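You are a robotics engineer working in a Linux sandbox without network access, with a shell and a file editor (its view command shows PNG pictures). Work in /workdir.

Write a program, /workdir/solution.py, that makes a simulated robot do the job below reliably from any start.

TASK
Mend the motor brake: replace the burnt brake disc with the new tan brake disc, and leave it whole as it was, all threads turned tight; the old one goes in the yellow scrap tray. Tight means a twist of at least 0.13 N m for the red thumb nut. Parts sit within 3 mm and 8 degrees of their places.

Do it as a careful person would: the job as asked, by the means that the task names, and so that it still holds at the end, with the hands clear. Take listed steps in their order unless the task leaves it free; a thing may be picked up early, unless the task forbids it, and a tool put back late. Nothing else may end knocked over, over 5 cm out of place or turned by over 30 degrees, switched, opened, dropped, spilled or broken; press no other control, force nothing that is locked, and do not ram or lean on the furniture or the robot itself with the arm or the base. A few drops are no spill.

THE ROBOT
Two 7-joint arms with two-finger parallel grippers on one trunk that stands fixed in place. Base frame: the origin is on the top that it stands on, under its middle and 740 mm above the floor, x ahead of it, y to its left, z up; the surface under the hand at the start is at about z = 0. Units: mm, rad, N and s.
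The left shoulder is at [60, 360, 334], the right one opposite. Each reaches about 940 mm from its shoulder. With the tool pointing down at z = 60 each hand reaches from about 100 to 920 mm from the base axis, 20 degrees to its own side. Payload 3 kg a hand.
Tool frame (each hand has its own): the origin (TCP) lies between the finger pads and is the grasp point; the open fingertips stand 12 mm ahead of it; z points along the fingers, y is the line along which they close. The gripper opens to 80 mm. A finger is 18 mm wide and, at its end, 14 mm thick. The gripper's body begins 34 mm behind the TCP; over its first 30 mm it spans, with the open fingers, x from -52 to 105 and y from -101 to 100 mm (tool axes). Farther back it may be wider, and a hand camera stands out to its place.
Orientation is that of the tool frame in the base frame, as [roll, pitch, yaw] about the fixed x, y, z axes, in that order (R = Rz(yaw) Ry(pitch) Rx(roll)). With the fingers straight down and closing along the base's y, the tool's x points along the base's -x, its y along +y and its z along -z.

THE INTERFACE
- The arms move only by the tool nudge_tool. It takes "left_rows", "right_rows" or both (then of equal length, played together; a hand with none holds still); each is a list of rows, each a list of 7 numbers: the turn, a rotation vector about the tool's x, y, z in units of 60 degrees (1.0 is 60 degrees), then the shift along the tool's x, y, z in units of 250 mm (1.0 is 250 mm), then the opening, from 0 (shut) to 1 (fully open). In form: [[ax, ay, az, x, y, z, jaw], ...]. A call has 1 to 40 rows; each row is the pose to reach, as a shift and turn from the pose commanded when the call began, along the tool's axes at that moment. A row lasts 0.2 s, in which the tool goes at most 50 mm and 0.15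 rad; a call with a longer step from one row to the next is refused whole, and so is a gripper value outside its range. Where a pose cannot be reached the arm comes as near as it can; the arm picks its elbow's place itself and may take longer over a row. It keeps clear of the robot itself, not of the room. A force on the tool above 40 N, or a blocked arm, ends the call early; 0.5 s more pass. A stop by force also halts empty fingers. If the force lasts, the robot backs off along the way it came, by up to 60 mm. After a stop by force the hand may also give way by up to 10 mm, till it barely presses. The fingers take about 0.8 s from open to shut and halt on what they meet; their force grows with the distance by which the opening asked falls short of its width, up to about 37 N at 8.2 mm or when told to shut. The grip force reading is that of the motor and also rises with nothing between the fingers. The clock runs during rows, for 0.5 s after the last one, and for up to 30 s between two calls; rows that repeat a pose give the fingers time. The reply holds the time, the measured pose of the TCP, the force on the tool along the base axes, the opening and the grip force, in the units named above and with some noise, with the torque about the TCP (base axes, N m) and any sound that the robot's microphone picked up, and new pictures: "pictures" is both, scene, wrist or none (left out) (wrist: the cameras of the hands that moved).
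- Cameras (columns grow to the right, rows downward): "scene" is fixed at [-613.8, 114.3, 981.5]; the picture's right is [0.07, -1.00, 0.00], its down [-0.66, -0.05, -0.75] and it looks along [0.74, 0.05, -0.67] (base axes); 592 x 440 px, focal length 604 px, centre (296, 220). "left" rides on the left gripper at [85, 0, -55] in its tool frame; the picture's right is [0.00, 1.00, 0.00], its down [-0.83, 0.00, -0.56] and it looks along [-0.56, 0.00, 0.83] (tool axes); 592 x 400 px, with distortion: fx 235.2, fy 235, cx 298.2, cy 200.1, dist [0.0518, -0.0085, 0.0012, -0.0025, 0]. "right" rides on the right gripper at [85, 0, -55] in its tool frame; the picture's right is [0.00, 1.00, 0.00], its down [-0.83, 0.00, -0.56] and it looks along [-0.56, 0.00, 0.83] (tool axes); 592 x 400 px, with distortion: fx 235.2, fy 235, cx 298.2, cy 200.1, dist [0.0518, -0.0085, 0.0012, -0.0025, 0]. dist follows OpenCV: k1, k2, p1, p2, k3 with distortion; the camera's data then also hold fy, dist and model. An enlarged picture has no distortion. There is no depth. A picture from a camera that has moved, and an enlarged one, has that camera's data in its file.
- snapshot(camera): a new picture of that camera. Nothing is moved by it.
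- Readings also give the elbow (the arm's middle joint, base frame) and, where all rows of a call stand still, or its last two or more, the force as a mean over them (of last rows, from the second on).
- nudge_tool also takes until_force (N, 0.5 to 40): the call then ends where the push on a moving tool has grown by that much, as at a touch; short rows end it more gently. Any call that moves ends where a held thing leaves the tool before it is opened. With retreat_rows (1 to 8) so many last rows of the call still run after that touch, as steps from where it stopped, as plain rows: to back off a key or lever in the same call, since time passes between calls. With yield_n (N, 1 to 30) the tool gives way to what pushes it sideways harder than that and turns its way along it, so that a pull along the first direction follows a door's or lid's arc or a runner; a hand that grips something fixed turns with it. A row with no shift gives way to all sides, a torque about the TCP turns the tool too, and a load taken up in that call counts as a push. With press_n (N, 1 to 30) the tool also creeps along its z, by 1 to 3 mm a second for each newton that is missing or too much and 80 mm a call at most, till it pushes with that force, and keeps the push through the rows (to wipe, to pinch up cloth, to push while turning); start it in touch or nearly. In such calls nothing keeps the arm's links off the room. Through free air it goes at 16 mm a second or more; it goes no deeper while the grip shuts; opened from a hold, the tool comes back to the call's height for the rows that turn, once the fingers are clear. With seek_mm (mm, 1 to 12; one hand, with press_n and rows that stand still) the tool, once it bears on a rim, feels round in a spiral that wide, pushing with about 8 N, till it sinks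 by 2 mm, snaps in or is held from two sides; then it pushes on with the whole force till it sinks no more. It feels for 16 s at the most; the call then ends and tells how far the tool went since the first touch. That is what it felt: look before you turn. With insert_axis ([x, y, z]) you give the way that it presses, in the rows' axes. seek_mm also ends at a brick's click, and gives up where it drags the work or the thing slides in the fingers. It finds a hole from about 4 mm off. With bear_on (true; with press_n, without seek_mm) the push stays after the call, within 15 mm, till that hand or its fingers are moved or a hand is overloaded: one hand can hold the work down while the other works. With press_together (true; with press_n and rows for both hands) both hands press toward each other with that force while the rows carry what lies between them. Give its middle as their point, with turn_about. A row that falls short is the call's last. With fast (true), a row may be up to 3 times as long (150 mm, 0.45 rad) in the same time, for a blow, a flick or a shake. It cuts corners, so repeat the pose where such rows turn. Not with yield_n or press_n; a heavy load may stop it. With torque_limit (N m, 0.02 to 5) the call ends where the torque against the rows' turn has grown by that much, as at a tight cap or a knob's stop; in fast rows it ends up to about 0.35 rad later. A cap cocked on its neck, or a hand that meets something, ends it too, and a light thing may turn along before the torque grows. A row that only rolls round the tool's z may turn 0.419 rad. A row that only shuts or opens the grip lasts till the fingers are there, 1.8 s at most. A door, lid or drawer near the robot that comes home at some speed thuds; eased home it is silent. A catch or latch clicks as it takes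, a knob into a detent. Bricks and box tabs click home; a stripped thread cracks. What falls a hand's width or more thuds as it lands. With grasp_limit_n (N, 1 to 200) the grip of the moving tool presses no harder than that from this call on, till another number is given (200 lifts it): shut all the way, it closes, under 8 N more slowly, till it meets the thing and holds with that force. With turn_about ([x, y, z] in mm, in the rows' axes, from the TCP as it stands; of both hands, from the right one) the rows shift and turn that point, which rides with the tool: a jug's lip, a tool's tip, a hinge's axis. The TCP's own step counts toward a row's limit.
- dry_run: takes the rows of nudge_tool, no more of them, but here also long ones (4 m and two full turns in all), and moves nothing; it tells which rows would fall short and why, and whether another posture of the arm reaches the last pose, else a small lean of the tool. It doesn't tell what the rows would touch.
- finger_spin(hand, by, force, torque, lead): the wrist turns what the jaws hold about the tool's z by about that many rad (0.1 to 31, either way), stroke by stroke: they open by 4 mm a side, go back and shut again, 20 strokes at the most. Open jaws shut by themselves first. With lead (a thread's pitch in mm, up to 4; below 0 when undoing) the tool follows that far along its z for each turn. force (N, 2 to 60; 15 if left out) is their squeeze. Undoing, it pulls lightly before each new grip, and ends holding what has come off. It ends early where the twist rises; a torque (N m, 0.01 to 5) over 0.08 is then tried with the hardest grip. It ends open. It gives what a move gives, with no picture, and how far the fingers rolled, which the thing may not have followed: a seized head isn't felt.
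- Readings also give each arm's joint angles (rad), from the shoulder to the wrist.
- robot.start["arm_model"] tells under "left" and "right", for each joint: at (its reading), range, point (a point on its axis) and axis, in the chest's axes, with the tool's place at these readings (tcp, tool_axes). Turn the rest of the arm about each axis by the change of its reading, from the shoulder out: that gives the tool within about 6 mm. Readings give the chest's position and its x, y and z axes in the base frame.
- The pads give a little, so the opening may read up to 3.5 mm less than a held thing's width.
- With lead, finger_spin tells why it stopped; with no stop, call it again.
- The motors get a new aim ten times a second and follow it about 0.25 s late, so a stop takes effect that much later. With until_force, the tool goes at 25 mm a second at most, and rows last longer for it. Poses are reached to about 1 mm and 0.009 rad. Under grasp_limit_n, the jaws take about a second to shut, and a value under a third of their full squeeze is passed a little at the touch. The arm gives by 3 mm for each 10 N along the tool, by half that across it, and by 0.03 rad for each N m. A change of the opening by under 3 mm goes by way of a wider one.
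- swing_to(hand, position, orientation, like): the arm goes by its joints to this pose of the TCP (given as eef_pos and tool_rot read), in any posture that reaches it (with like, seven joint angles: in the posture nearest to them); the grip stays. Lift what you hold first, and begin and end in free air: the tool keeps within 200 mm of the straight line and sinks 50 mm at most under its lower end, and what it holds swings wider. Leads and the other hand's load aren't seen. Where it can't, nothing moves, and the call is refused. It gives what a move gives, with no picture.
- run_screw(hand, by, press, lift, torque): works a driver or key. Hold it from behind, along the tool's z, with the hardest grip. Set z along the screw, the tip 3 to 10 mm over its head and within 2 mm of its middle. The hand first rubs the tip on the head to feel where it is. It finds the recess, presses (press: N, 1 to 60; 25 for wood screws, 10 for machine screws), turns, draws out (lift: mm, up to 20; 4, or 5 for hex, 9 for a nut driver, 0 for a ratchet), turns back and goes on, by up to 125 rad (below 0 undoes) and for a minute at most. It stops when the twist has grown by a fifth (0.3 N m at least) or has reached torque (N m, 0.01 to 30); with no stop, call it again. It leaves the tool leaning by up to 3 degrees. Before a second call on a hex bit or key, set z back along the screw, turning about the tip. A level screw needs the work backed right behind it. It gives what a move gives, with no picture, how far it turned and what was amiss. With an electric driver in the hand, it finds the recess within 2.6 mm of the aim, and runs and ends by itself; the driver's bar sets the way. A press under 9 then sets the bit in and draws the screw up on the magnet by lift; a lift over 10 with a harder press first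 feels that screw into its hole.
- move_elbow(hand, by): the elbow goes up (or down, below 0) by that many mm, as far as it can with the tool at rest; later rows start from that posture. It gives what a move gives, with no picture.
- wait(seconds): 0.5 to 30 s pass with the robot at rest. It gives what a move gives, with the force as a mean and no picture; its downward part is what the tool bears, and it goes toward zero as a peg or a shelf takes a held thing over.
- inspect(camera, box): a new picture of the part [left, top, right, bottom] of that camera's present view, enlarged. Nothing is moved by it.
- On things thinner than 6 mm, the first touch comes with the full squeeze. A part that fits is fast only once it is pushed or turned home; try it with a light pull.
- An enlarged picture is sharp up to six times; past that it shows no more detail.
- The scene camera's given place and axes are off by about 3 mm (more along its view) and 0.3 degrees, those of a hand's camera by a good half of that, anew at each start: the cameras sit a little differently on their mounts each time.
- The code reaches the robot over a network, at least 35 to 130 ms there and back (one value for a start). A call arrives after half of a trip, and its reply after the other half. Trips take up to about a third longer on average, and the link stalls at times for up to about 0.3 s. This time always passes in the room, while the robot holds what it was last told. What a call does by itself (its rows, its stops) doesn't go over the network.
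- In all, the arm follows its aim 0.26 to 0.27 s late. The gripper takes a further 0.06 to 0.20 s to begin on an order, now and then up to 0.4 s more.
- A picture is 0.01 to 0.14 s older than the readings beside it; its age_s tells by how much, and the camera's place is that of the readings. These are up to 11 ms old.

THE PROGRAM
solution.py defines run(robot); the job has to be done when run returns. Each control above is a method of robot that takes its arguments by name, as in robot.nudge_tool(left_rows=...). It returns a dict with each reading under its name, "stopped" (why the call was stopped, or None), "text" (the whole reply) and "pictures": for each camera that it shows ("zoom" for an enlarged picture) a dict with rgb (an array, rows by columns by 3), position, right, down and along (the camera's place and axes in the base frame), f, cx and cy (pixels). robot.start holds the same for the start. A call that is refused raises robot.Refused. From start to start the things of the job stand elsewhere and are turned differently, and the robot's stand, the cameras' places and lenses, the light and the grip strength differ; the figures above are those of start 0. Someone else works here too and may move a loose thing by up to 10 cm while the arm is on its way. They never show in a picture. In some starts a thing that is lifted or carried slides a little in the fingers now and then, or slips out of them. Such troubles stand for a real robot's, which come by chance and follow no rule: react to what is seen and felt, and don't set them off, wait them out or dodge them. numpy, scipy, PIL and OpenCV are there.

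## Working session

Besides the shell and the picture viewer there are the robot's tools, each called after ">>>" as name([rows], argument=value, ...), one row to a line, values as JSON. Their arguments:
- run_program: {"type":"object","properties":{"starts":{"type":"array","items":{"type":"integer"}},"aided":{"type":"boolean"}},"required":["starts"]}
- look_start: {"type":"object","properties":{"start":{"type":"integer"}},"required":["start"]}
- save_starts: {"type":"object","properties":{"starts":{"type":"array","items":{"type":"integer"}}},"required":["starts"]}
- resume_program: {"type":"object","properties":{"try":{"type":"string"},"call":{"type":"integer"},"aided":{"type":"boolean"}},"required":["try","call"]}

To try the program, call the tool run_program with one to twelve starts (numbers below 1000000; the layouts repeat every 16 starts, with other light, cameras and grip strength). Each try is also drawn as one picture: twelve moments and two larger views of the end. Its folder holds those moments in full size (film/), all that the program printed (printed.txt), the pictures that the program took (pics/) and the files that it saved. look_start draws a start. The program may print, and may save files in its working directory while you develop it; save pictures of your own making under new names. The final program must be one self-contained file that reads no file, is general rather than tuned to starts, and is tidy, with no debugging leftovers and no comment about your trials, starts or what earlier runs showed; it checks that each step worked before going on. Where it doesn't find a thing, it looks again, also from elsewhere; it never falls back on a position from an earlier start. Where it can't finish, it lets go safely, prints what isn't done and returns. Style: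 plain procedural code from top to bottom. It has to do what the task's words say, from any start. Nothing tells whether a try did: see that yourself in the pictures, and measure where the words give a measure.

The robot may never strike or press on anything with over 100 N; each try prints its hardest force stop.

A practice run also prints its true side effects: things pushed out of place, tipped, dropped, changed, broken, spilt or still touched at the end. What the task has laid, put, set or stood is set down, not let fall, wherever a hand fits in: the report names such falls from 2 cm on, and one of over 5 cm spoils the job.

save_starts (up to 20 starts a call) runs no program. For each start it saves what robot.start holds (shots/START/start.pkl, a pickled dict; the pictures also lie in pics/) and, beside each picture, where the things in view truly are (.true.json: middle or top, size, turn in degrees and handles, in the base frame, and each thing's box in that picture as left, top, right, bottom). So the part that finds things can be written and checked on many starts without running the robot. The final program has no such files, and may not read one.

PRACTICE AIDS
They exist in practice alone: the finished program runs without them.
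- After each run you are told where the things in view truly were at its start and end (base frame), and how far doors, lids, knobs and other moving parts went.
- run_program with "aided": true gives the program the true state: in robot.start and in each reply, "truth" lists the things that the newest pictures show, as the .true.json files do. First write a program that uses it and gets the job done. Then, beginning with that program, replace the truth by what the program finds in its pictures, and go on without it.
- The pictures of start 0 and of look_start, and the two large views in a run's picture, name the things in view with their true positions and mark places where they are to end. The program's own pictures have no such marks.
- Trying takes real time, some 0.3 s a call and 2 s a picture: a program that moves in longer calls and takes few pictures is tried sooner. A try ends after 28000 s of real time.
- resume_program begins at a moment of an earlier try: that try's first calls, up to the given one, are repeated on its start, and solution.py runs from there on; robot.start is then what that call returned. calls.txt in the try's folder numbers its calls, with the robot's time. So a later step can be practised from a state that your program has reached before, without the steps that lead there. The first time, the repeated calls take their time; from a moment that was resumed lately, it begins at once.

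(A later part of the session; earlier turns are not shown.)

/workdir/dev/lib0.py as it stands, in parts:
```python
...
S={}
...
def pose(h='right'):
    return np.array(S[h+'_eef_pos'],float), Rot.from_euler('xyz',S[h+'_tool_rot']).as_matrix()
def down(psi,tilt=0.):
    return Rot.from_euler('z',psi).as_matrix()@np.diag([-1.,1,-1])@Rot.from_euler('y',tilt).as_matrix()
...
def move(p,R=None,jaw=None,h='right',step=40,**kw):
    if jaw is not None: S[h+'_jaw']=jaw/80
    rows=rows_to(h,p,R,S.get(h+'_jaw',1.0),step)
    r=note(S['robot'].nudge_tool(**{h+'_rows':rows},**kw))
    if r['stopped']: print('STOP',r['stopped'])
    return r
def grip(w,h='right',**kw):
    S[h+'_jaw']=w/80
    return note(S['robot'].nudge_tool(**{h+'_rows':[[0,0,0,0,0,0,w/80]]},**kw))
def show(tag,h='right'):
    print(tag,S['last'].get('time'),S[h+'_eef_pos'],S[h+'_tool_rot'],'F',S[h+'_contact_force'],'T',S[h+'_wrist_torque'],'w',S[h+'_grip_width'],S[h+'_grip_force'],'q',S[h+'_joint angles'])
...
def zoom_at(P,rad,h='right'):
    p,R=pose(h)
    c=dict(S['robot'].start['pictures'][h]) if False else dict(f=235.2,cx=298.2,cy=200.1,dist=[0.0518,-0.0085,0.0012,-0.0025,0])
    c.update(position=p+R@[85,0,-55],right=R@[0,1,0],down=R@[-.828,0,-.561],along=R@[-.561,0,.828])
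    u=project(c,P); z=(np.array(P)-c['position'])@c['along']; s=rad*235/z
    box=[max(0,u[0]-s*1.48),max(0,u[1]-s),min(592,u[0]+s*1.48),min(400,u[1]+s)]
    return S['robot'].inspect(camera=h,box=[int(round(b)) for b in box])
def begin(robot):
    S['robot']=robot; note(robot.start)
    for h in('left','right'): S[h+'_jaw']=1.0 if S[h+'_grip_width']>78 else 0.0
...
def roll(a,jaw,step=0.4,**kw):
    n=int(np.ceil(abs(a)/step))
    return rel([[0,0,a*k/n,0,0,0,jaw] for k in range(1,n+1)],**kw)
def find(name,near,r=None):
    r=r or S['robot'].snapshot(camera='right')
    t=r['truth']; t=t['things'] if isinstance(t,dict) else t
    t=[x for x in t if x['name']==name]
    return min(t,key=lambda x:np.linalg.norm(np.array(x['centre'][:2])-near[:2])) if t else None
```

>>> resume_program(try="runs/005_start0", call=44, aided=true)

```text
start 0: the program ran to its end; ended at 132 s after 74 calls; force stops 0; side effects: brk nut is still touched; picture: runs/008_start0/film.png
truly, at the start (base frame, mm): tan brake disc middle [360.0, 115.0, 10.0], turned -164.0 degrees; brake cover middle [293.0, 187.0, 112.0], turned -135.0 degrees; brk scrap top [202.0, -4.0, 4.0], turned -135.0 degrees; leaflet middle [612.0, 23.0, 133.0], turned -130.0 degrees; wing nut middle [356.0, -16.0, 10.0], turned -147.0 degrees
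truly, at the end (base frame, mm): tan brake disc middle [360.0, 115.0, 10.0], turned -164.0 degrees; pressure plate middle [302.0, 179.0, 94.0], turned -135.0 degrees; red thumb nut middle [328.0, 153.0, 98.0], turned -177.0 degrees; red thumb nut middle [306.0, 235.0, 98.0], turned -135.0 degrees; red thumb nut middle [246.0, 175.0, 98.0], turned -135.0 degrees; code wheel middle [450.0, 330.0, 9.0], turned -158.0 degrees; brake cover middle [380.0, -200.0, 40.0], turned -169.0 degrees; burnt brake disc middle [294.0, 187.0, 87.0], turned -135.0 degrees; brk scrap top [202.0, -4.0, 4.0], turned -135.0 degrees; wing nut middle [356.0, -16.0, 10.0], turned -147.0 degrees; yellow scrap tray middle [202.0, -4.0, 15.0], turned -135.0 degrees; leaflet middle [612.0, 23.0, 133.0], turned -130.0 degrees
04, -0.02, -0.03] [0.01, 0.02, 0.01] [-0.1, 1.2, -0.6] 19.4 []
-0.482 [0.02, 0.02, -0.01] [-0.01, 0.0, 0.01] [0.0, 0.2, -0.2] 19.4 []
-0.424 [-0.02, 0.06, -0.04] [0.02, 0.04, 0.02] [-0.1, 0.5, -3.3] 19.4 []
-0.365 [0.07, -0.02, -0.01] [-0.01, -0.02, 0.0] [0.8, 0.4, -3.0] 19.4 []
-0.303 [0.03, 0.03, -0.01] [0.02, 0.0, -0.01] [0.2, 0.2, -2.2] 19.4 []
-0.241 [-0.06, 0.02, 0.0] [0.01, 0.01, 0.0] [0.7, 1.6, -3.6] 19.4 []
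-0.185 [0.0, -0.01, -0.01] [0.0, -0.03, 0.02] [-0.2, -0.5, 0.6] 19.4 []
{'name': 'red thumb nut', 'centre': [328.0, 153.0, 98.0], 'size': [20.0, 20.0, 14.0], 'yaw': -101.0, 'tilt': 0, 'foot_top_z': [91.0, 105.0]}
-0.245 [0.04, 0.03, 0.03] [0.05, -0.03, 0.02] [0.8, 0.5, -0.7] 19.4 []
-0.305 [-0.07, -0.05, 0.02] [0.04, -0.02, -0.02] [-0.2, -0.8, -0.4] 19.4 []
-0.367 [0.04, 0.01, 0.01] [0.0, -0.02, -0.02] [-0.3, -0.4, -0.1] 19.4 []
-0.419 [-0.03, -0.01, 0.05] [0.01, 0.01, 0.03] [0.8, -0.3, 0.0] 19.4 []
-0.478 [-0.03, -0.03, 0.03] [0.0, -0.01, 0.01] [0.0, 1.0, 0.3] 19.4 []
-0.545 [-0.09, 0.0, 0.05] [0.05, 0.01, 0.02] [0.4, 0.5, -0.3] 19.4 []
-0.605 [-0.02, -0.04, 0.02] [-0.03, -0.03, 0.0] [0.0, 0.3, -0.3] 19.4 []
-0.66 [-0.05, 0.09, -0.01] [0.0, 0.07, 0.04] [0.5, 3.7, -0.2] 19.4 []
-0.719 [-0.07, 0.02, 0.02] [-0.06, -0.03, 0.07] [1.1, 4.5, -3.3] 19.4 []
-0.78 [-0.08, 0.01, 0.01] [-0.03, -0.01, 0.05] [0.5, 4.1, -1.0] 19.4 []
-0.841 [-0.06, 0.01, 0.05] [-0.07, 0.01, 0.04] [1.3, 3.7, -1.9] 19.4 []
-0.903 [0.0, -0.05, 0.07] [-0.01, 0.02, 0.04] [3.0, 5.3, -2.3] 19.4 []
-0.965 [0.0, -0.04, 0.05] [0.0, 0.01, 0.05] [0.4, 4.5, -1.3] 19.4 []
-1.019 [0.04, 0.0, 0.03] [0.02, 0.03, 0.02] [2.4, 5.0, -1.7] 19.4 []
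-1.08 [0.08, -0.08, 0.05] [0.01, 0.08, 0.04] [0.1, 5.2, -1.0] 19.4 []
-1.143 [-0.05, 0.01, 0.04] [-0.04, 0.06, 0.05] [1.8, 5.3, -0.8] 19.4 []
-1.202 [0.02, -0.07, 0.11] [0.02, 0.02, 0.04] [3.4, 5.4, -1.8] 19.4 []
-1.258 [0.01, 0.0, 0.09] [0.02, 0.04, 0.0] [2.8, 6.1, -2.8] 19.4 []
-1.319 [0.04, 0.02, 0.16] [-0.06, 0.07, 0.01] [3.5, 6.8, -2.7] 19.4 []
-1.384 [0.0, -0.01, 0.12] [0.03, 0.08, 0.04] [3.5, 6.3, -2.5] 19.4 []
-1.442 [0.06, -0.04, 0.11] [0.04, -0.02, 0.06] [3.5, 7.3, -2.4] 19.4 []
-1.503 [-0.04, -0.03, 0.16] [0.03, 0.01, 0.07] [2.7, 3.3, -0.9] 19.4 []
-1.562 [-0.02, -0.01, 0.1] [0.04, 0.02, 0.08] [1.9, 2.9, 1.4] 19.4 []
-1.623 [0.02, -0.03, 0.1] [0.03, 0.05, 0.02] [2.6, 3.6, 0.1] 19.0 []
{'name': 'red thumb nut', 'centre': [328.0, 153.0, 98.0], 'size': [20.0, 20.0, 14.0], 'yaw': -177.0, 'tilt': 0, 'foot_top_z': [91.0, 105.0]}
148.97334814071655
```

```bash
cd /workdir; cat runs/008_start0/printed.txt | cut -c1-200
```

```text
s 58.4 [328.7, 152.7, 129.9] [-3.136, 0.004, -0.787] F [-0.5, -0.2, 0.4] T [0.02, 0.01, -0.02] w 30.1 0.1 q [0.574, 0.442, 0.515, 2.108, -0.346, 0.667, -1.033]
nut 61.1 [327.4, 152.7, 103.8] [3.14, -0.003, -0.787] F [-0.1, -0.3, 0.4] T [0.01, -0.02, -0.02] w 26.7 0.0 q [0.602, 0.497, 0.482, 2.1, -0.389, 0.632, -1.0]
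-0.726 [0.01, 0.04, -0.03] [-0.04, 0.02, -0.04] [1.5, 3.8, 0.4] 19.4 []
-0.663 [-0.03, -0.01, -0.08] [0.0, 0.01, -0.05] [1.0, 5.3, -0.6] 19.4 []
-0.606 [0.04, -0.03, -0.02] [0.02, -0.01, -0.03] [0.8, 0.1, 0.2] 19.4 []
-0.545 [0.04, -0.02, -0.03] [0.01, 0.02, 0.01] [-0.1, 1.2, -0.6] 19.4 []
-0.482 [0.02, 0.02, -0.01] [-0.01, 0.0, 0.01] [0.0, 0.2, -0.2] 19.4 []
-0.424 [-0.02, 0.06, -0.04] [0.02, 0.04, 0.02] [-0.1, 0.5, -3.3] 19.4 []
-0.365 [0.07, -0.02, -0.01] [-0.01, -0.02, 0.0] [0.8, 0.4, -3.0] 19.4 []
-0.303 [0.03, 0.03, -0.01] [0.02, 0.0, -0.01] [0.2, 0.2, -2.2] 19.4 []
-0.241 [-0.06, 0.02, 0.0] [0.01, 0.01, 0.0] [0.7, 1.6, -3.6] 19.4 []
-0.185 [0.0, -0.01, -0.01] [0.0, -0.03, 0.02] [-0.2, -0.5, 0.6] 19.4 []
{'name': 'red thumb nut', 'centre': [328.0, 153.0, 98.0], 'size': [20.0, 20.0, 14.0], 'yaw': -101.0, 'tilt': 0, 'foot_top_z': [91.0, 105.0]}
-0.245 [0.04, 0.03, 0.03] [0.05, -0.03, 0.02] [0.8, 0.5, -0.7] 19.4 []
-0.305 [-0.07, -0.05, 0.02] [0.04, -0.02, -0.02] [-0.2, -0.8, -0.4] 19.4 []
-0.367 [0.04, 0.01, 0.01] [0.0, -0.02, -0.02] [-0.3, -0.4, -0.1] 19.4 []
-0.419 [-0.03, -0.01, 0.05] [0.01, 0.01, 0.03] [0.8, -0.3, 0.0] 19.4 []
-0.478 [-0.03, -0.03, 0.03] [0.0, -0.01, 0.01] [0.0, 1.0, 0.3] 19.4 []
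-0.545 [-0.09, 0.0, 0.05] [0.05, 0.01, 0.02] [0.4, 0.5, -0.3] 19.4 []
-0.605 [-0.02, -0.04, 0.02] [-0.03, -0.03, 0.0] [0.0, 0.3, -0.3] 19.4 []
-0.66 [-0.05, 0.09, -0.01] [0.0, 0.07, 0.04] [0.5, 3.7, -0.2] 19.4 []
-0.719 [-0.07, 0.02, 0.02] [-0.06, -0.03, 0.07] [1.1, 4.5, -3.3] 19.4 []
-0.78 [-0.08, 0.01, 0.01] [-0.03, -0.01, 0.05] [0.5, 4.1, -1.0] 19.4 []
-0.841 [-0.06, 0.01, 0.05] [-0.07, 0.01, 0.04] [1.3, 3.7, -1.9] 19.4 []
-0.903 [0.0, -0.05, 0.07] [-0.01, 0.02, 0.04] [3.0, 5.3, -2.3] 19.4 []
-0.965 [0.0, -0.04, 0.05] [0.0, 0.01, 0.05] [0.4, 4.5, -1.3] 19.4 []
-1.019 [0.04, 0.0, 0.03] [0.02, 0.03, 0.02] [2.4, 5.0, -1.7] 19.4 []
-1.08 [0.08, -0.08, 0.05] [0.01, 0.08, 0.04] [0.1, 5.2, -1.0] 19.4 []
-1.143 [-0.05, 0.01, 0.04] [-0.04, 0.06, 0.05] [1.8, 5.3, -0.8] 19.4 []
-1.202 [0.02, -0.07, 0.11] [0.02, 0.02, 0.04] [3.4, 5.4, -1.8] 19.4 []
-1.258 [0.01, 0.0, 0.09] [0.02, 0.04, 0.0] [2.8, 6.1, -2.8] 19.4 []
-1.319 [0.04, 0.02, 0.16] [-0.06, 0.07, 0.01] [3.5, 6.8, -2.7] 19.4 []
-1.384 [0.0, -0.01, 0.12] [0.03, 0.08, 0.04] [3.5, 6.3, -2.5] 19.4 []
-1.442 [0.06, -0.04, 0.11] [0.04, -0.02, 0.06] [3.5, 7.3, -2.4] 19.4 []
-1.503 [-0.04, -0.03, 0.16] [0.03, 0.01, 0.07] [2.7, 3.3, -0.9] 19.4 []
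-1.562 [-0.02, -0.01, 0.1] [0.04, 0.02, 0.08] [1.9, 2.9, 1.4] 19.4 []
-1.623 [0.02, -0.03, 0.1] [0.03, 0.05, 0.02] [2.6, 3.6, 0.1] 19.0 []
{'name': 'red thumb nut', 'centre': [328.0, 153.0, 98.0], 'size': [20.0, 20.0, 14.0], 'yaw': -177.0, 'tilt': 0, 'foot_top_z': [91.0, 105.0]}
148.97334814071655
```

```bash
cd /workdir; cat dev/lib0.py > solution.py; cat >> solution.py <<'E'
def run(robot):
    begin(robot); S['right_jaw']=30/80
    t0=time.time()
    N=np.array([327.9,152.8,0]); a=0.85
    move(N+[0,0,130],down(2.356),jaw=27)
    move(N+[0,0,105],down(2.356),step=10); show('nut')
    grip(0)
    def rep(tag,r):
        print(tag,round(np.degrees(S['right_tool_rot'][2]),1),r['right_wrist_torque'],r['right_contact_force'],S['right_grip_width'],r['text'].split('chest axes')[1].split('\n')[1:],round(time.time()-t0))
    r=roll(-0.8,0,step=0.05,torque_limit=0.1); rep('undo.1',r)
    cur=S['right_tool_rot'][2]+0.785
    roll(-(0.8-cur),0); rep('undone',S['last']); print(find('red thumb nut',N))
    for lim in (0.08,0.13,0.18,0.25,0.32,0.4,0.5,0.6,0.8):
        cur=S['right_tool_rot'][2]+0.785
        if cur<-0.5:
            print(find('red thumb nut',N))
            grip(27); roll(-(0.8-cur),27); grip(0); cur=0.8; print('regrip',np.degrees(S['right_tool_rot'][2]))
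        r=roll(cur+0.85,0,step=0.05,torque_limit=lim); rep(lim,r)
    print(find('red thumb nut',N))
    zoom_at(N+[0,0,105],25)
    print(time.time()-t0)
E
```

```text
(no output)
```

>>> resume_program(try="runs/005_start0", call=44, aided=true)

```text
start 0: the program ran to its end; ended at 138 s after 33 calls; force stops 0; side effects: brk nut is still touched; picture: runs/009_start0/film.png
truly, at the start (base frame, mm): tan brake disc middle [360.0, 115.0, 10.0], turned -164.0 degrees; brake cover middle [293.0, 187.0, 112.0], turned -135.0 degrees; brk scrap top [202.0, -4.0, 4.0], turned -135.0 degrees; leaflet middle [612.0, 23.0, 133.0], turned -130.0 degrees; wing nut middle [356.0, -16.0, 10.0], turned -147.0 degrees
truly, at the end (base frame, mm): tan brake disc middle [360.0, 115.0, 10.0], turned -164.0 degrees; pressure plate middle [302.0, 179.0, 94.0], turned -135.0 degrees; red thumb nut middle [328.0, 153.0, 98.0], turned 144.0 degrees; red thumb nut middle [306.0, 235.0, 98.0], turned -135.0 degrees; red thumb nut middle [246.0, 175.0, 98.0], turned -135.0 degrees; code wheel middle [450.0, 330.0, 9.0], turned -158.0 degrees; brake cover middle [380.0, -200.0, 40.0], turned -169.0 degrees; burnt brake disc middle [294.0, 187.0, 87.0], turned -135.0 degrees; brk scrap top [202.0, -4.0, 4.0], turned -135.0 degrees; wing nut middle [356.0, -16.0, 10.0], turned -147.0 degrees; yellow scrap tray middle [202.0, -4.0, 15.0], turned -135.0 degrees; leaflet middle [612.0, 23.0, 133.0], turned -130.0 degrees
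-3.7, -0.9, 4.2] 19.3 [] 12
undone 0.7 [0.03, -0.02, 0.03] [0.5, 1.2, 1.0] 19.3 [] 14
{'name': 'red thumb nut', 'centre': [328.0, 153.0, 98.0], 'size': [20.0, 20.0, 14.0], 'yaw': -89.0, 'tilt': 0, 'foot_top_z': [91.0, 105.0]}
STOP stopped in row 14 (right hand): the torque grew by the amount asked; the commanded pose is now the measured one
0.08 -37.1 [0.03, -0.01, -0.07] [0.0, 1.0, -0.5] 19.3 ['stopped in row 14 (right hand): the torque grew by the amount asked; the commanded pose is now the measured one'] 29
STOP stopped in row 13 (right hand): the torque grew by the amount asked; the commanded pose is now the measured one
0.13 -69.6 [0.1, -0.07, -0.03] [-0.5, -1.4, 1.3] 19.3 ['stopped in row 13 (right hand): the torque grew by the amount asked; the commanded pose is now the measured one'] 41
0.18 -93.2 [0.01, 0.1, 0.03] [0.2, 0.2, 0.4] 19.3 [] 53
{'name': 'red thumb nut', 'centre': [328.0, 153.0, 98.0], 'size': [20.0, 20.0, 14.0], 'yaw': 178.0, 'tilt': 0, 'foot_top_z': [91.0, 105.0]}
regrip 0.6302535746439055
STOP stopped in row 22 (right hand): the torque grew by the amount asked; the commanded pose is now the measured one
0.25 -58.9 [0.07, -0.14, -0.01] [-0.2, 0.1, -0.5] 19.2 ['stopped in row 22 (right hand): the torque grew by the amount asked; the commanded pose is now the measured one'] 75
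STOP stopped in row 4 (right hand): the torque grew by the amount asked; the commanded pose is now the measured one
0.32 -66.6 [-0.01, -0.06, -0.09] [0.3, 0.5, 0.9] 19.2 ['stopped in row 4 (right hand): the torque grew by the amount asked; the commanded pose is now the measured one'] 82
0.4 -93.4 [0.0, -0.01, 0.19] [2.3, 0.7, -0.7] 18.6 [] 93
{'name': 'red thumb nut', 'centre': [328.0, 153.0, 98.0], 'size': [20.0, 20.0, 14.0], 'yaw': 151.0, 'tilt': 0, 'foot_top_z': [91.0, 105.0]}
regrip 0.8021409131831525
0.5 -93.2 [-0.08, -0.07, 0.25] [1.0, 0.0, -0.4] 19.0 [] 114
{'name': 'red thumb nut', 'centre': [328.0, 153.0, 98.0], 'size': [20.0, 20.0, 14.0], 'yaw': 148.0, 'tilt': 0, 'foot_top_z': [91.0, 105.0]}
regrip 0.2864788975654116
0.6 -94.0 [-0.04, -0.12, 0.12] [0.9, 0.4, 0.0] 18.6 [] 129
{'name': 'red thumb nut', 'centre': [328.0, 153.0, 98.0], 'size': [20.0, 20.0, 14.0], 'yaw': 146.0, 'tilt': 0, 'foot_top_z': [91.0, 105.0]}
regrip 0.5729577951308232
0.8 -93.4 [-0.01, 0.01, 0.18] [-0.6, -0.4, 1.4] 18.9 [] 144
{'name': 'red thumb nut', 'centre': [328.0, 153.0, 98.0], 'size': [20.0, 20.0, 14.0], 'yaw': 144.0, 'tilt': 0, 'foot_top_z': [91.0, 105.0]}
146.80288743972778
```

```bash
cd /workdir; cat runs/009_start0/printed.txt | grep -v ^STOP| cut -c1-250
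```

```text
nut 59.9 [327.3, 153.0, 104.7] [3.14, -0.003, -0.785] F [-0.1, -0.5, -0.5] T [0.03, 0.0, 0.02] w 27.0 0.0 q [0.602, 0.497, 0.483, 2.1, -0.389, 0.634, -1.002]
undo.1 1.2 [-0.01, -0.04, 0.0] [-3.7, -0.9, 4.2] 19.3 [] 12
undone 0.7 [0.03, -0.02, 0.03] [0.5, 1.2, 1.0] 19.3 [] 14
{'name': 'red thumb nut', 'centre': [328.0, 153.0, 98.0], 'size': [20.0, 20.0, 14.0], 'yaw': -89.0, 'tilt': 0, 'foot_top_z': [91.0, 105.0]}
0.08 -37.1 [0.03, -0.01, -0.07] [0.0, 1.0, -0.5] 19.3 ['stopped in row 14 (right hand): the torque grew by the amount asked; the commanded pose is now the measured one'] 29
0.13 -69.6 [0.1, -0.07, -0.03] [-0.5, -1.4, 1.3] 19.3 ['stopped in row 13 (right hand): the torque grew by the amount asked; the commanded pose is now the measured one'] 41
0.18 -93.2 [0.01, 0.1, 0.03] [0.2, 0.2, 0.4] 19.3 [] 53
{'name': 'red thumb nut', 'centre': [328.0, 153.0, 98.0], 'size': [20.0, 20.0, 14.0], 'yaw': 178.0, 'tilt': 0, 'foot_top_z': [91.0, 105.0]}
regrip 0.6302535746439055
0.25 -58.9 [0.07, -0.14, -0.01] [-0.2, 0.1, -0.5] 19.2 ['stopped in row 22 (right hand): the torque grew by the amount asked; the commanded pose is now the measured one'] 75
0.32 -66.6 [-0.01, -0.06, -0.09] [0.3, 0.5, 0.9] 19.2 ['stopped in row 4 (right hand): the torque grew by the amount asked; the commanded pose is now the measured one'] 82
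0.4 -93.4 [0.0, -0.01, 0.19] [2.3, 0.7, -0.7] 18.6 [] 93
{'name': 'red thumb nut', 'centre': [328.0, 153.0, 98.0], 'size': [20.0, 20.0, 14.0], 'yaw': 151.0, 'tilt': 0, 'foot_top_z': [91.0, 105.0]}
regrip 0.8021409131831525
0.5 -93.2 [-0.08, -0.07, 0.25] [1.0, 0.0, -0.4] 19.0 [] 114
{'name': 'red thumb nut', 'centre': [328.0, 153.0, 98.0], 'size': [20.0, 20.0, 14.0], 'yaw': 148.0, 'tilt': 0, 'foot_top_z': [91.0, 105.0]}
regrip 0.2864788975654116
0.6 -94.0 [-0.04, -0.12, 0.12] [0.9, 0.4, 0.0] 18.6 [] 129
{'name': 'red thumb nut', 'centre': [328.0, 153.0, 98.0], 'size': [20.0, 20.0, 14.0], 'yaw': 146.0, 'tilt': 0, 'foot_top_z': [91.0, 105.0]}
regrip 0.5729577951308232
0.8 -93.4 [-0.01, 0.01, 0.18] [-0.6, -0.4, 1.4] 18.9 [] 144
{'name': 'red thumb nut', 'centre': [328.0, 153.0, 98.0], 'size': [20.0, 20.0, 14.0], 'yaw': 144.0, 'tilt': 0, 'foot_top_z': [91.0, 105.0]}
146.80288743972778
```

```bash
cd /workdir; cat dev/lib0.py > solution.py; cat >> solution.py <<'E'
def long_rows(h,poses):
    p0,R0=pose(h); rows=[]
    for p,R in poses:
        rows.append([*(Rot.from_matrix(R0.T@R).as_rotvec()/(np.pi/3)),*(R0.T@(np.array(p)-p0)/250),0.5])
    return rows
def run(robot):
    begin(robot); t0=time.time(); print('t0',t0)
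    T={x['name']:x for x in robot.start['truth']} if isinstance(robot.start['truth'],list) else {x['name']:x for x in robot.start['truth']['things']}
    pl,_=pose('left'); pr,_=pose()
    move([pl[0],pl[1],520],None,h='left'); move([380,680,520],down(0.8),h='left'); move([60,810,520],down(1.57),h='left'); show('left','left')
    move([pr[0],pr[1],470],None)
    pics=[]
    for c,psi in (((300,-120,520),0.8),((250,80,520),1.2),((350,260,520),1.2),((180,170,480),2.4)):
        R=down(psi,0.595); move(np.array(c)-R@[85,0,-55],R); show('view')
        r=robot.snapshot(camera='right'); pics.append(r)
        for x in r['truth']: T[x['name']]=x
    r=robot.snapshot(camera='scene')
    pickle.dump((pics,T),open('survey.pkl','wb'))
    B=np.array(T['brake cover']['centre'])
    move([B[0],B[1],260],down(1.2)); show('above')
    for name,P in (('disc',T['tan brake disc']['centre']),('tray',T['brk scrap']['top'])):
        for psi in np.arange(-0.8,4.5,0.6):
            ps=[([P[0],P[1],200],down((psi+1.2)/2)),([P[0],P[1],200],down(psi)),([P[0],P[1],20],down(psi))]
            t1=time.time()
            r=robot.dry_run(right_rows=long_rows('right',ps))
            print(name,P,round(psi,1),round(time.time()-t1,1),r['text'][:400].replace('\n',' | '))
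    print(r.keys())
    print('t1',time.time(),time.time()-t0)
E
```

```text
(no output)
```

>>> run_program(starts=[1,4,5,12,13,14], aided=true)

```text
start 1: the program ran to its end; ended at 18 s after 32 calls; force stops 0; side effects: none; picture: runs/010_start1/film.png
truly, at the start (base frame, mm): tan brake disc middle [112.0, 230.0, 10.0], turned -65.0 degrees; brake cover middle [223.0, 117.0, 112.0], turned -135.0 degrees; brk scrap top [131.0, -74.0, 4.0], turned -135.0 degrees; leaflet middle [653.0, 84.0, 133.0], turned -142.0 degrees
truly, at the end (base frame, mm): tan brake disc middle [112.0, 230.0, 10.0], turned -65.0 degrees; brake cover middle [223.0, 117.0, 112.0], turned -135.0 degrees; brk scrap top [131.0, -74.0, 4.0], turned -135.0 degrees; yellow scrap tray middle [131.0, -74.0, 15.0], turned -135.0 degrees
 posture reaches the last pose from here)
disc [112.0, 230.0, 10.0] 1.6 0.5 right hand would fall short: row 1, 2, 3 (row 1: the arm would meet the other arm; short by 60.0 mm and 0.07 rad; no clear posture reaches the last pose from here; it does with the tool turned by [0.367, 0.384, 0.0] rad about the base axes)
disc [112.0, 230.0, 10.0] 2.2 0.5 right hand would fall short: row 1, 2, 3 (row 1: the arm would meet the other arm; short by 60.0 mm and 0.175 rad; no clear posture reaches the last pose from here; it does with the tool turned by [0.419, 0.314, 0.0] rad about the base axes)
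disc [112.0, 230.0, 10.0] 2.8 0.7 right hand would fall short: row 1, 2, 3 (row 1: the arm would meet the other arm; short by 60.0 mm and 0.279 rad; no clear posture reaches the last pose from here)
disc [112.0, 230.0, 10.0] 3.4 1.1 right hand would fall short: row 1, 2, 3 (row 1: the arm would meet the other arm; short by 60.0 mm and 0.384 rad; no clear posture reaches the last pose from here)
disc [112.0, 230.0, 10.0] 4.0 1.1 right hand would fall short: row 1, 2, 3 (row 1: the arm would meet the other arm; short by 60.0 mm and 0.489 rad; no clear posture reaches the last pose from here)
tray [131.0, -74.0, 4.0] -0.8 0.5 right hand would fall short: row 3 (row 3: the arm would meet the robot's body; short by 34.0 mm and 0.0 rad; another posture of the arm reaches the last pose)
tray [131.0, -74.0, 4.0] -0.2 0.6 right hand would fall short: row 3 (row 3: the arm would meet the robot's body; short by 21.0 mm and 0.0 rad; another posture of the arm reaches the last pose)
tray [131.0, -74.0, 4.0] 0.4 0.4 right hand would fall short: row 3 (row 3: the arm would meet the robot's body; short by 28.0 mm and 0.0 rad; another posture of the arm reaches the last pose)
tray [131.0, -74.0, 4.0] 1.0 0.2 every row is in reach
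tray [131.0, -74.0, 4.0] 1.6 0.6 right hand would fall short: row 3 (row 3: the arm would meet the robot's body; short by 30.0 mm and 0.0 rad; another posture of the arm reaches the last pose)
tray [131.0, -74.0, 4.0] 2.2 0.5 right hand would fall short: row 3 (row 3: joint 4 at its end (1 is at the shoulder); short by 52.0 mm and 0.0 rad; another posture of the arm reaches the last pose)
tray [131.0, -74.0, 4.0] 2.8 0.2 every row is in reach
tray [131.0, -74.0, 4.0] 3.4 0.2 every row is in reach
tray [131.0, -74.0, 4.0] 4.0 0.6 every row is in reach
dict_keys(['stopped', 'text', 'every row is in reach', 'truth', 'pictures'])
t1 1797965716.792256 28.903361320495605

start 4: the program ran to its end; ended at 19 s after 32 calls; force stops 0; side effects: none; picture: runs/010_start4/film.png
truly, at the start (base frame, mm): tan brake disc middle [288.0, 318.0, 10.0], turned 154.0 degrees; brake cover middle [293.0, 187.0, 112.0], turned -135.0 degrees; brk scrap top [88.0, 135.0, 4.0], turned 87.0 degrees; leaflet middle [705.0, 84.0, 133.0], turned -138.0 degrees
truly, at the end (base frame, mm): tan brake disc middle [288.0, 318.0, 10.0], turned 154.0 degrees; brake cover middle [293.0, 187.0, 112.0], turned -135.0 degrees; brk scrap top [88.0, 135.0, 4.0], turned 87.0 degrees; yellow scrap tray middle [88.0, 135.0, 15.0], turned 87.0 degrees
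 [60.3, 811.7, 519.7] [3.141, -0.004, -1.578] F [0.2, 0.8, -0.8] T [-0.03, -0.01, 0.01] w 80.0 0.1 q [-0.852, -0.401, -0.567, 1.929, -0.211, 1.559, 0.185]
view 10.5 [329.4, -91.8, 428.1] [3.14, -0.592, -2.339] F [0.3, -0.4, -1.1] T [-0.01, 0.01, -0.01] w 80.3 0.1 q [0.609, -0.166, 0.166, 1.972, 0.007, 1.925, -0.038]
view 12.5 [263.9, 119.0, 427.4] [-3.14, -0.597, -1.942] F [0.6, 0.1, -0.2] T [-0.01, -0.02, 0.02] w 80.3 0.1 q [0.852, 0.323, 0.4, 1.384, -0.096, 2.054, 0.052]
view 13.8 [306.9, 191.3, 426.8] [3.134, -0.595, -1.943] F [0.5, -0.1, 0.4] T [-0.03, 0.01, -0.02] w 80.3 0.1 q [1.052, 0.873, 0.339, 0.473, -0.246, 2.41, 0.023]
view 15.7 [227.0, 193.1, 404.9] [-3.14, -0.599, -1.342] F [-1.1, 0.6, -0.4] T [-0.03, -0.03, -0.01] w 80.3 0.2 q [0.92, 0.548, 0.674, 1.192, -0.501, 2.084, -0.298]
above 17.9 [293.0, 187.9, 259.9] [-3.142, 0.0, -1.948] F [-0.6, 0.1, -0.2] T [-0.02, 0.0, 0.0] w 80.3 0.0 q [0.576, 0.262, 0.628, 1.979, -0.187, 0.956, 0.101]
disc [288.0, 318.0, 10.0] -0.8 0.6 right hand would fall short: row 2, 3 (row 2: the arm would meet the other arm; short by 0.0 mm and 0.279 rad; another posture of the arm reaches the last pose)
disc [288.0, 318.0, 10.0] -0.2 0.5 every row is in reach
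disc [288.0, 318.0, 10.0] 0.4 0.4 every row is in reach
disc [288.0, 318.0, 10.0] 1.0 0.4 every row is in reach
disc [288.0, 318.0, 10.0] 1.6 0.4 every row is in reach
disc [288.0, 318.0, 10.0] 2.2 0.4 every row is in reach
disc [288.0, 318.0, 10.0] 2.8 0.4 every row is in reach
disc [288.0, 318.0, 10.0] 3.4 0.4 every row is in reach
disc [288.0, 318.0, 10.0] 4.0 0.2 every row is in reach
tray [88.0, 135.0, 4.0] -0.8 0.8 right hand would fall short: row 1, 2, 3 (row 1: the arm would meet the other arm; short by 153.0 mm and 0.698 rad; another posture of the arm reaches the last pose)
tray [88.0, 135.0, 4.0] -0.2 1.0 right hand would fall short: row 1, 2, 3 (row 1: the arm would meet the other arm; short by 135.0 mm and 0.419 rad; another posture of the arm reaches the last pose)
tray [88.0, 135.0, 4.0] 0.4 0.2 every row is in reach
tray [88.0, 135.0, 4.0] 1.0 0.1 every row is in reach
tray [88.0, 135.0, 4.0] 1.6 0.2 every row is in reach
tray [88.0, 135.0, 4.0] 2.2 0.2 every row is in reach
tray [88.0, 135.0, 4.0] 2.8 0.2 every row is in reach
tray [88.0, 135.0, 4.0] 3.4 0.2 every row is in reach
tray [88.0, 135.0, 4.0] 4.0 0.2 every row is in reach
dict_keys(['stopped', 'text', 'every row is in reach', 'truth', 'pictures'])
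t1 1797965714.245375 24.644315242767334

start 5: the program ran to its end; ended at 23 s after 32 calls; force stops 0; side effects: none; picture: runs/010_start5/film.png
truly, at the start (base frame, mm): tan brake disc middle [341.0, -14.0, 10.0], turned 106.0 degrees; brake cover middle [225.0, 90.0, 112.0], turned -90.0 degrees; brk scrap top [120.0, -109.0, 4.0], turned 92.0 degrees; leaflet middle [516.0, 367.0, 133.0], turned -78.0 degrees; wing nut middle [413.0, -10.0, 10.0], turned -102.0 degrees
truly, at the end (base frame, mm): tan brake disc middle [341.0, -14.0, 10.0], turned 106.0 degrees; brake cover middle [225.0, 90.0, 112.0], turned -90.0 degrees; wing nut middle [413.0, -10.0, 10.0], turned -102.0 degrees; yellow scrap tray middle [120.0, -109.0, 15.0], turned 92.0 degrees; leaflet middle [516.0, 367.0, 133.0], turned -78.0 degrees
t0 1797965670.866103
left 8.0 [58.8, 808.9, 519.6] [3.14, 0.0, -1.574] F [-0.3, 0.6, -0.2] T [-0.01, 0.02, 0.02] w 79.8 0.0 q [-0.688, -0.463, -0.679, 1.936, -0.286, 1.578, 0.253]
view 11.8 [328.2, -92.1, 426.9] [-3.14, -0.6, -2.344] F [0.4, 0.0, 0.9] T [0.04, -0.02, -0.01] w 80.2 0.0 q [1.367, -0.188, -0.532, 1.972, -0.059, 1.932, 0.072]
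view 13.8 [264.1, 117.9, 426.9] [-3.14, -0.593, -1.938] F [0.0, -0.5, -0.1] T [0.05, 0.05, 0.01] w 80.2 0.1 q [1.51, 0.318, -0.41, 1.395, 0.061, 2.046, -0.113]
view 15.2 [308.2, 191.3, 428.4] [3.141, -0.59, -1.939] F [-0.2, 0.0, -0.2] T [0.01, -0.02, 0.04] w 80.2 0.0 q [1.271, 0.862, -0.342, 0.49, 0.185, 2.396, -0.14]
view 18.3 [189.3, 196.7, 397.5] [3.142, -0.599, -1.037] F [-0.3, -0.1, 0.2] T [0.01, 0.0, -0.02] w 80.2 0.0 q [1.15, 0.394, 0.419, 1.384, -0.469, 1.911, -0.562]
above 21.0 [221.6, 88.2, 258.4] [3.14, 0.002, -1.944] F [1.2, 0.5, -0.9] T [-0.06, -0.02, 0.0] w 80.2 0.2 q [0.913, -0.122, 0.309, 2.409, 0.052, 0.846, -0.012]
disc [341.0, -14.0, 10.0] -0.8 0.2 every row is in reach
disc [341.0, -14.0, 10.0] -0.2 0.2 every row is in reach
disc [341.0, -14.0, 10.0] 0.4 0.2 every row is in reach
disc [341.0, -14.0, 10.0] 1.0 0.2 every row is in reach
disc [341.0, -14.0, 10.0] 1.6 0.2 every row is in reach
disc [341.0, -14.0, 10.0] 2.2 0.2 every row is in reach
disc [341.0, -14.0, 10.0] 2.8 0.2 every row is in reach
disc [341.0, -14.0, 10.0] 3.4 0.2 every row is in reach
disc [341.0, -14.0, 10.0] 4.0 0.2 every row is in reach
tray [120.0, -109.0, 4.0] -0.8 0.2 every row is in reach
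tray [120.0, -109.0, 4.0] -0.2 0.2 every row is in reach
tray [120.0, -109.0, 4.0] 0.4 0.2 every row is in reach
tray [120.0, -109.0, 4.0] 1.0 0.2 every row is in reach
tray [120.0, -109.0, 4.0] 1.6 0.2 every row is in reach
tray [120.0, -109.0, 4.0] 2.2 0.2 every row is in reach
tray [120.0, -109.0, 4.0] 2.8 0.2 every row is in reach
tray [120.0, -109.0, 4.0] 3.4 0.2 every row is in reach
tray [120.0, -109.0, 4.0] 4.0 0.2 every row is in reach
dict_keys(['stopped', 'text', 'every row is in reach', 'truth', 'pictures'])
t1 1797965693.7684593 22.90235662460327

start 12: the program ran to its end; ended at 19 s after 32 calls; force stops 0; side effects: none; picture: runs/010_start12/film.png
truly, at the start (base frame, mm): tan brake disc middle [4.0, 173.0, 10.0], turned 74.0 degrees; brake cover middle [223.0, 117.0, 112.0], turned -135.0 degrees; brk scrap top [131.0, -74.0, 4.0], turned -135.0 degrees; leaflet middle [524.0, 154.0, 133.0], turned -133.0 degrees
truly, at the end (base frame, mm): tan brake disc middle [4.0, 173.0, 10.0], turned 74.0 degrees; brake cover middle [223.0, 117.0, 112.0], turned -135.0 degrees; brk scrap top [131.0, -74.0, 4.0], turned -135.0 degrees; yellow scrap tray middle [131.0, -74.0, 15.0], turned -135.0 degrees; leaflet middle [524.0, 154.0, 133.0], turned -133.0 degrees
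s with the tool turned by [0.209, 0.14, 0.0] rad about the base axes)
disc [4.0, 173.0, 10.0] 0.4 0.5 right hand would fall short: row 1, 3 (row 1: the arm would meet the robot's body; short by 22.0 mm and 0.035 rad; no clear posture reaches the last pose from here; it does with the tool turned by [0.192, 0.489, 0.0] rad about the base axes)
disc [4.0, 173.0, 10.0] 1.0 0.4 right hand would fall short: row 1 (row 1: the arm would meet the robot's body; short by 22.0 mm and 0.017 rad; another posture of the arm reaches the last pose)
disc [4.0, 173.0, 10.0] 1.6 0.4 right hand would fall short: row 1 (row 1: the arm would meet the robot's body; short by 22.0 mm and 0.017 rad; another posture of the arm reaches the last pose)
disc [4.0, 173.0, 10.0] 2.2 0.5 right hand would fall short: row 1 (row 1: the arm would meet the robot's body; short by 21.0 mm and 0.052 rad; another posture of the arm reaches the last pose)
disc [4.0, 173.0, 10.0] 2.8 0.5 right hand would fall short: row 1, 3 (row 1: the arm would meet the robot's body; short by 18.0 mm and 0.07 rad; no clear posture reaches the last pose from here; it does with the tool turned by [0.244, -0.087, 0.0] rad about the base axes)
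disc [4.0, 173.0, 10.0] 3.4 0.8 right hand would fall short: row 1, 2, 3 (row 1: the arm would meet the other arm; short by 49.0 mm and 0.227 rad; no clear posture reaches the last pose from here; it does with the tool turned by [0.244, 0.07, 0.0] rad about the base axes)
disc [4.0, 173.0, 10.0] 4.0 1.2 right hand would fall short: row 1, 2, 3 (row 1: the arm would meet the other arm; short by 72.0 mm and 0.436 rad; no clear posture reaches the last pose from here; it does with the tool turned by [0.175, 0.192, 0.0] rad about the base axes)
tray [131.0, -74.0, 4.0] -0.8 0.6 right hand would fall short: row 3 (row 3: the arm would meet the robot's body; short by 22.0 mm and 0.0 rad; another posture of the arm reaches the last pose)
tray [131.0, -74.0, 4.0] -0.2 0.6 every row is in reach
tray [131.0, -74.0, 4.0] 0.4 0.5 every row is in reach
tray [131.0, -74.0, 4.0] 1.0 0.4 every row is in reach
tray [131.0, -74.0, 4.0] 1.6 0.5 every row is in reach
tray [131.0, -74.0, 4.0] 2.2 0.2 every row is in reach
tray [131.0, -74.0, 4.0] 2.8 0.2 every row is in reach
tray [131.0, -74.0, 4.0] 3.4 0.2 every row is in reach
tray [131.0, -74.0, 4.0] 4.0 0.2 every row is in reach
dict_keys(['stopped', 'text', 'every row is in reach', 'truth', 'pictures'])
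t1 1797965700.4041705 28.385987997055054

start 13: the program ran to its end; ended at 19 s after 32 calls; force stops 0; side effects: none; picture: runs/010_start13/film.png
truly, at the start (base frame, mm): tan brake disc middle [96.0, 211.0, 10.0], turned -176.0 degrees; brake cover middle [293.0, 187.0, 112.0], turned -135.0 degrees; brk scrap top [193.0, 32.0, 4.0], turned -155.0 degrees; leaflet middle [695.0, 112.0, 133.0], turned -122.0 degrees; wing nut middle [356.0, -16.0, 10.0], turned -147.0 degrees
truly, at the end (base frame, mm): tan brake disc middle [96.0, 211.0, 10.0], turned -176.0 degrees; brake cover middle [293.0, 187.0, 112.0], turned -135.0 degrees; brk scrap top [193.0, 32.0, 4.0], turned -155.0 degrees; yellow scrap tray middle [193.0, 32.0, 15.0], turned -155.0 degrees; wing nut middle [356.0, -16.0, 10.0], turned -147.0 degrees; leaflet middle [695.0, 112.0, 133.0], turned -122.0 degrees
(row 1: the arm would meet the other arm; short by 159.0 mm and 0.541 rad; no clear posture reaches the last pose from here)
disc [96.0, 211.0, 10.0] 0.4 0.7 right hand would fall short: row 1, 2, 3 (row 1: the arm would meet the other arm; short by 154.0 mm and 0.297 rad; no clear posture reaches the last pose from here)
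disc [96.0, 211.0, 10.0] 1.0 0.6 right hand would fall short: row 1, 2, 3 (row 1: the arm would meet the other arm; short by 144.0 mm and 0.07 rad; no clear posture reaches the last pose from here; it does with the tool turned by [0.262, 0.052, 0.0] rad about the base axes)
disc [96.0, 211.0, 10.0] 1.6 0.6 right hand would fall short: row 1, 2, 3 (row 1: the arm would meet the other arm; short by 75.0 mm and 0.07 rad; no clear posture reaches the last pose from here; it does with the tool turned by [0.0, 0.262, 0.0] rad about the base axes)
disc [96.0, 211.0, 10.0] 2.2 0.6 right hand would fall short: row 1, 2, 3 (row 1: the arm would meet the other arm; short by 74.0 mm and 0.175 rad; no clear posture reaches the last pose from here; it does with the tool turned by [0.157, -0.209, 0.0] rad about the base axes)
disc [96.0, 211.0, 10.0] 2.8 0.8 right hand would fall short: row 1, 2, 3 (row 1: the arm would meet the other arm; short by 74.0 mm and 0.279 rad; no clear posture reaches the last pose from here; it does with the tool turned by [0.471, 0.227, 0.0] rad about the base axes)
disc [96.0, 211.0, 10.0] 3.4 1.1 right hand would fall short: row 1, 2, 3 (row 1: the arm would meet the other arm; short by 69.0 mm and 0.367 rad; no clear posture reaches the last pose from here)
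disc [96.0, 211.0, 10.0] 4.0 1.5 right hand would fall short: row 1, 2, 3 (row 1: the arm would meet the other arm; short by 71.0 mm and 0.471 rad; no clear posture reaches the last pose from here; it does with the tool turned by [0.524, 0.035, 0.0] rad about the base axes)
tray [193.0, 32.0, 4.0] -0.8 0.2 every row is in reach
tray [193.0, 32.0, 4.0] -0.2 0.2 every row is in reach
tray [193.0, 32.0, 4.0] 0.4 0.2 every row is in reach
tray [193.0, 32.0, 4.0] 1.0 0.2 every row is in reach
tray [193.0, 32.0, 4.0] 1.6 0.2 every row is in reach
tray [193.0, 32.0, 4.0] 2.2 0.2 every row is in reach
tray [193.0, 32.0, 4.0] 2.8 0.2 every row is in reach
tray [193.0, 32.0, 4.0] 3.4 0.2 every row is in reach
tray [193.0, 32.0, 4.0] 4.0 0.2 every row is in reach
dict_keys(['stopped', 'text', 'every row is in reach', 'truth', 'pictures'])
t1 1797965699.509525 27.117255449295044

start 14: the program ran to its end; ended at 18 s after 32 calls; force stops 0; side effects: none; picture: runs/010_start14/film.png
truly, at the start (base frame, mm): tan brake disc middle [19.0, 165.0, 10.0], turned 80.0 degrees; brake cover middle [223.0, 117.0, 112.0], turned -135.0 degrees; brk scrap top [131.0, -74.0, 4.0], turned -135.0 degrees; leaflet middle [526.0, 49.0, 133.0], turned -120.0 degrees; wing nut middle [285.0, -87.0, 10.0], turned -147.0 degrees
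truly, at the end (base frame, mm): tan brake disc middle [19.0, 165.0, 10.0], turned 80.0 degrees; brake cover middle [223.0, 117.0, 112.0], turned -135.0 degrees; brk scrap top [131.0, -74.0, 4.0], turned -135.0 degrees; yellow scrap tray middle [131.0, -74.0, 15.0], turned -135.0 degrees; wing nut middle [285.0, -87.0, 10.0], turned -147.0 degrees; leaflet middle [526.0, 49.0, 133.0], turned -120.0 degrees
mm and 0.052 rad; no clear posture reaches the last pose from here; it does with the tool turned by [0.262, -0.052, 0.0] rad about the base axes)
disc [19.0, 165.0, 10.0] 0.4 0.4 right hand would fall short: row 1, 3 (row 1: the arm would meet the robot's body; short by 17.0 mm and 0.035 rad; no clear posture reaches the last pose from here; it does with the tool turned by [0.105, 0.244, 0.0] rad about the base axes)
disc [19.0, 165.0, 10.0] 1.0 0.4 right hand would fall short: row 1 (row 1: the arm would meet the robot's body; short by 17.0 mm and 0.0 rad; another posture of the arm reaches the last pose)
disc [19.0, 165.0, 10.0] 1.6 0.5 right hand would fall short: row 1 (row 1: the arm would meet the robot's body; short by 17.0 mm and 0.017 rad; another posture of the arm reaches the last pose)
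disc [19.0, 165.0, 10.0] 2.2 0.5 right hand would fall short: row 1 (row 1: the arm would meet the robot's body; short by 15.0 mm and 0.035 rad; another posture of the arm reaches the last pose)
disc [19.0, 165.0, 10.0] 2.8 0.4 right hand would fall short: row 3 (row 3: the arm would meet the robot's body; short by 90.0 mm and 0.0 rad; no clear posture reaches the last pose from here; it does with the tool turned by [0.244, -0.087, 0.0] rad about the base axes)
disc [19.0, 165.0, 10.0] 3.4 0.8 right hand would fall short: row 1, 2, 3 (row 1: the arm would meet the other arm; short by 28.0 mm and 0.157 rad; no clear posture reaches the last pose from here; it does with the tool turned by [0.262, 0.07, 0.0] rad about the base axes)
disc [19.0, 165.0, 10.0] 4.0 0.9 right hand would fall short: row 1, 2, 3 (row 1: the arm would meet the other arm; short by 58.0 mm and 0.384 rad; another posture of the arm reaches the last pose)
tray [131.0, -74.0, 4.0] -0.8 0.5 right hand would fall short: row 3 (row 3: the arm would meet the robot's body; short by 44.0 mm and 0.0 rad; another posture of the arm reaches the last pose)
tray [131.0, -74.0, 4.0] -0.2 0.5 every row is in reach
tray [131.0, -74.0, 4.0] 0.4 0.4 every row is in reach
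tray [131.0, -74.0, 4.0] 1.0 0.4 every row is in reach
tray [131.0, -74.0, 4.0] 1.6 0.5 every row is in reach
tray [131.0, -74.0, 4.0] 2.2 0.5 every row is in reach
tray [131.0, -74.0, 4.0] 2.8 0.2 every row is in reach
tray [131.0, -74.0, 4.0] 3.4 0.2 every row is in reach
tray [131.0, -74.0, 4.0] 4.0 0.2 every row is in reach
dict_keys(['stopped', 'text', 'every row is in reach', 'truth', 'pictures'])
t1 1797965699.4358273 26.981492519378662
```

```bash
cd /workdir; ls runs; grep -H "^t[01]" runs/01*/printed.txt; cat runs/*_start12/printed.txt | cut -c1-420
```

```text
002_start0
003_start0
004_start0
005_start0
006_start0
007_start0
008_start0
009_start0
010_start1
010_start12
010_start13
010_start14
010_start4
010_start5
runs/010_start1/printed.txt:t0 1797965687.8888953
runs/010_start1/printed.txt:t1 1797965716.792256 28.903361320495605
runs/010_start12/printed.txt:t0 1797965672.0181828
runs/010_start12/printed.txt:t1 1797965700.4041705 28.385987997055054
runs/010_start13/printed.txt:t0 1797965672.3922698
runs/010_start13/printed.txt:t1 1797965699.509525 27.117255449295044
runs/010_start14/printed.txt:t0 1797965672.454335
runs/010_start14/printed.txt:t1 1797965699.4358273 26.981492519378662
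runs/010_start4/printed.txt:t0 1797965689.60106
runs/010_start4/printed.txt:t1 1797965714.245375 24.644315242767334
runs/010_start5/printed.txt:t0 1797965670.866103
runs/010_start5/printed.txt:t1 1797965693.7684593 22.90235662460327
t0 1797965672.0181828
left 6.1 [61.1, 809.9, 518.6] [-3.138, 0.002, -1.574] F [0.2, 0.3, 0.7] T [0.03, 0.06, 0.03] w 79.9 0.1 q [-0.815, -0.422, -0.592, 1.943, -0.227, 1.555, 0.206]
view 9.4 [327.8, -91.7, 427.3] [3.142, -0.59, -2.339] F [0.2, 0.2, 0.3] T [0.01, -0.01, 0.02] w 80.2 0.1 q [0.672, -0.169, 0.11, 1.979, 0.003, 1.92, -0.028]
view 11.3 [264.1, 117.7, 425.2] [3.142, -0.601, -1.944] F [-0.8, 0.5, 0.2] T [0.0, 0.0, -0.02] w 80.2 0.1 q [0.897, 0.316, 0.34, 1.393, -0.082, 2.051, 0.04]
view 12.9 [305.8, 192.0, 425.7] [3.14, -0.597, -1.944] F [0.4, 0.5, -0.4] T [0.02, -0.02, -0.02] w 80.2 0.1 q [1.073, 0.873, 0.284, 0.471, -0.215, 2.409, 0.012]
view 15.4 [203.0, 194.8, 400.9] [3.14, -0.595, -1.134] F [-0.3, -0.9, 0.5] T [0.02, 0.01, -0.02] w 80.2 0.0 q [0.796, 0.55, 0.915, 1.309, -0.634, 2.042, -0.375]
above 18.0 [222.3, 116.1, 259.0] [3.14, 0.002, -1.946] F [0.7, 0.8, 0.3] T [0.0, 0.0, -0.01] w 80.2 0.1 q [0.309, -0.068, 0.929, 2.32, 0.075, 0.862, -0.009]
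disc [4.0, 173.0, 10.0] -0.8 0.6 right hand would fall short: row 1, 2, 3 (row 1: the arm would meet the robot's body; short by 22.0 mm and 0.087 rad; another posture of the arm reaches the last pose)
disc [4.0, 173.0, 10.0] -0.2 0.5 right hand would fall short: row 1, 2, 3 (row 1: the arm would meet the robot's body; short by 24.0 mm and 0.07 rad; no clear posture reaches the last pose from here; it does with the tool turned by [0.209, 0.14, 0.0] rad about the base axes)
disc [4.0, 173.0, 10.0] 0.4 0.5 right hand would fall short: row 1, 3 (row 1: the arm would meet the robot's body; short by 22.0 mm and 0.035 rad; no clear posture reaches the last pose from here; it does with the tool turned by [0.192, 0.489, 0.0] rad about the base axes)
disc [4.0, 173.0, 10.0] 1.0 0.4 right hand would fall short: row 1 (row 1: the arm would meet the robot's body; short by 22.0 mm and 0.017 rad; another posture of the arm reaches the last pose)
disc [4.0, 173.0, 10.0] 1.6 0.4 right hand would fall short: row 1 (row 1: the arm would meet the robot's body; short by 22.0 mm and 0.017 rad; another posture of the arm reaches the last pose)
disc [4.0, 173.0, 10.0] 2.2 0.5 right hand would fall short: row 1 (row 1: the arm would meet the robot's body; short by 21.0 mm and 0.052 rad; another posture of the arm reaches the last pose)
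disc [4.0, 173.0, 10.0] 2.8 0.5 right hand would fall short: row 1, 3 (row 1: the arm would meet the robot's body; short by 18.0 mm and 0.07 rad; no clear posture reaches the last pose from here; it does with the tool turned by [0.244, -0.087, 0.0] rad about the base axes)
disc [4.0, 173.0, 10.0] 3.4 0.8 right hand would fall short: row 1, 2, 3 (row 1: the arm would meet the other arm; short by 49.0 mm and 0.227 rad; no clear posture reaches the last pose from here; it does with the tool turned by [0.244, 0.07, 0.0] rad about the base axes)
disc [4.0, 173.0, 10.0] 4.0 1.2 right hand would fall short: row 1, 2, 3 (row 1: the arm would meet the other arm; short by 72.0 mm and 0.436 rad; no clear posture reaches the last pose from here; it does with the tool turned by [0.175, 0.192, 0.0] rad about the base axes)
tray [131.0, -74.0, 4.0] -0.8 0.6 right hand would fall short: row 3 (row 3: the arm would meet the robot's body; short by 22.0 mm and 0.0 rad; another posture of the arm reaches the last pose)
tray [131.0, -74.0, 4.0] -0.2 0.6 every row is in reach
tray [131.0, -74.0, 4.0] 0.4 0.5 every row is in reach
tray [131.0, -74.0, 4.0] 1.0 0.4 every row is in reach
tray [131.0, -74.0, 4.0] 1.6 0.5 every row is in reach
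tray [131.0, -74.0, 4.0] 2.2 0.2 every row is in reach
tray [131.0, -74.0, 4.0] 2.8 0.2 every row is in reach
tray [131.0, -74.0, 4.0] 3.4 0.2 every row is in reach
tray [131.0, -74.0, 4.0] 4.0 0.2 every row is in reach
dict_keys(['stopped', 'text', 'every row is in reach', 'truth', 'pictures'])
t1 1797965700.4041705 28.385987997055054
```

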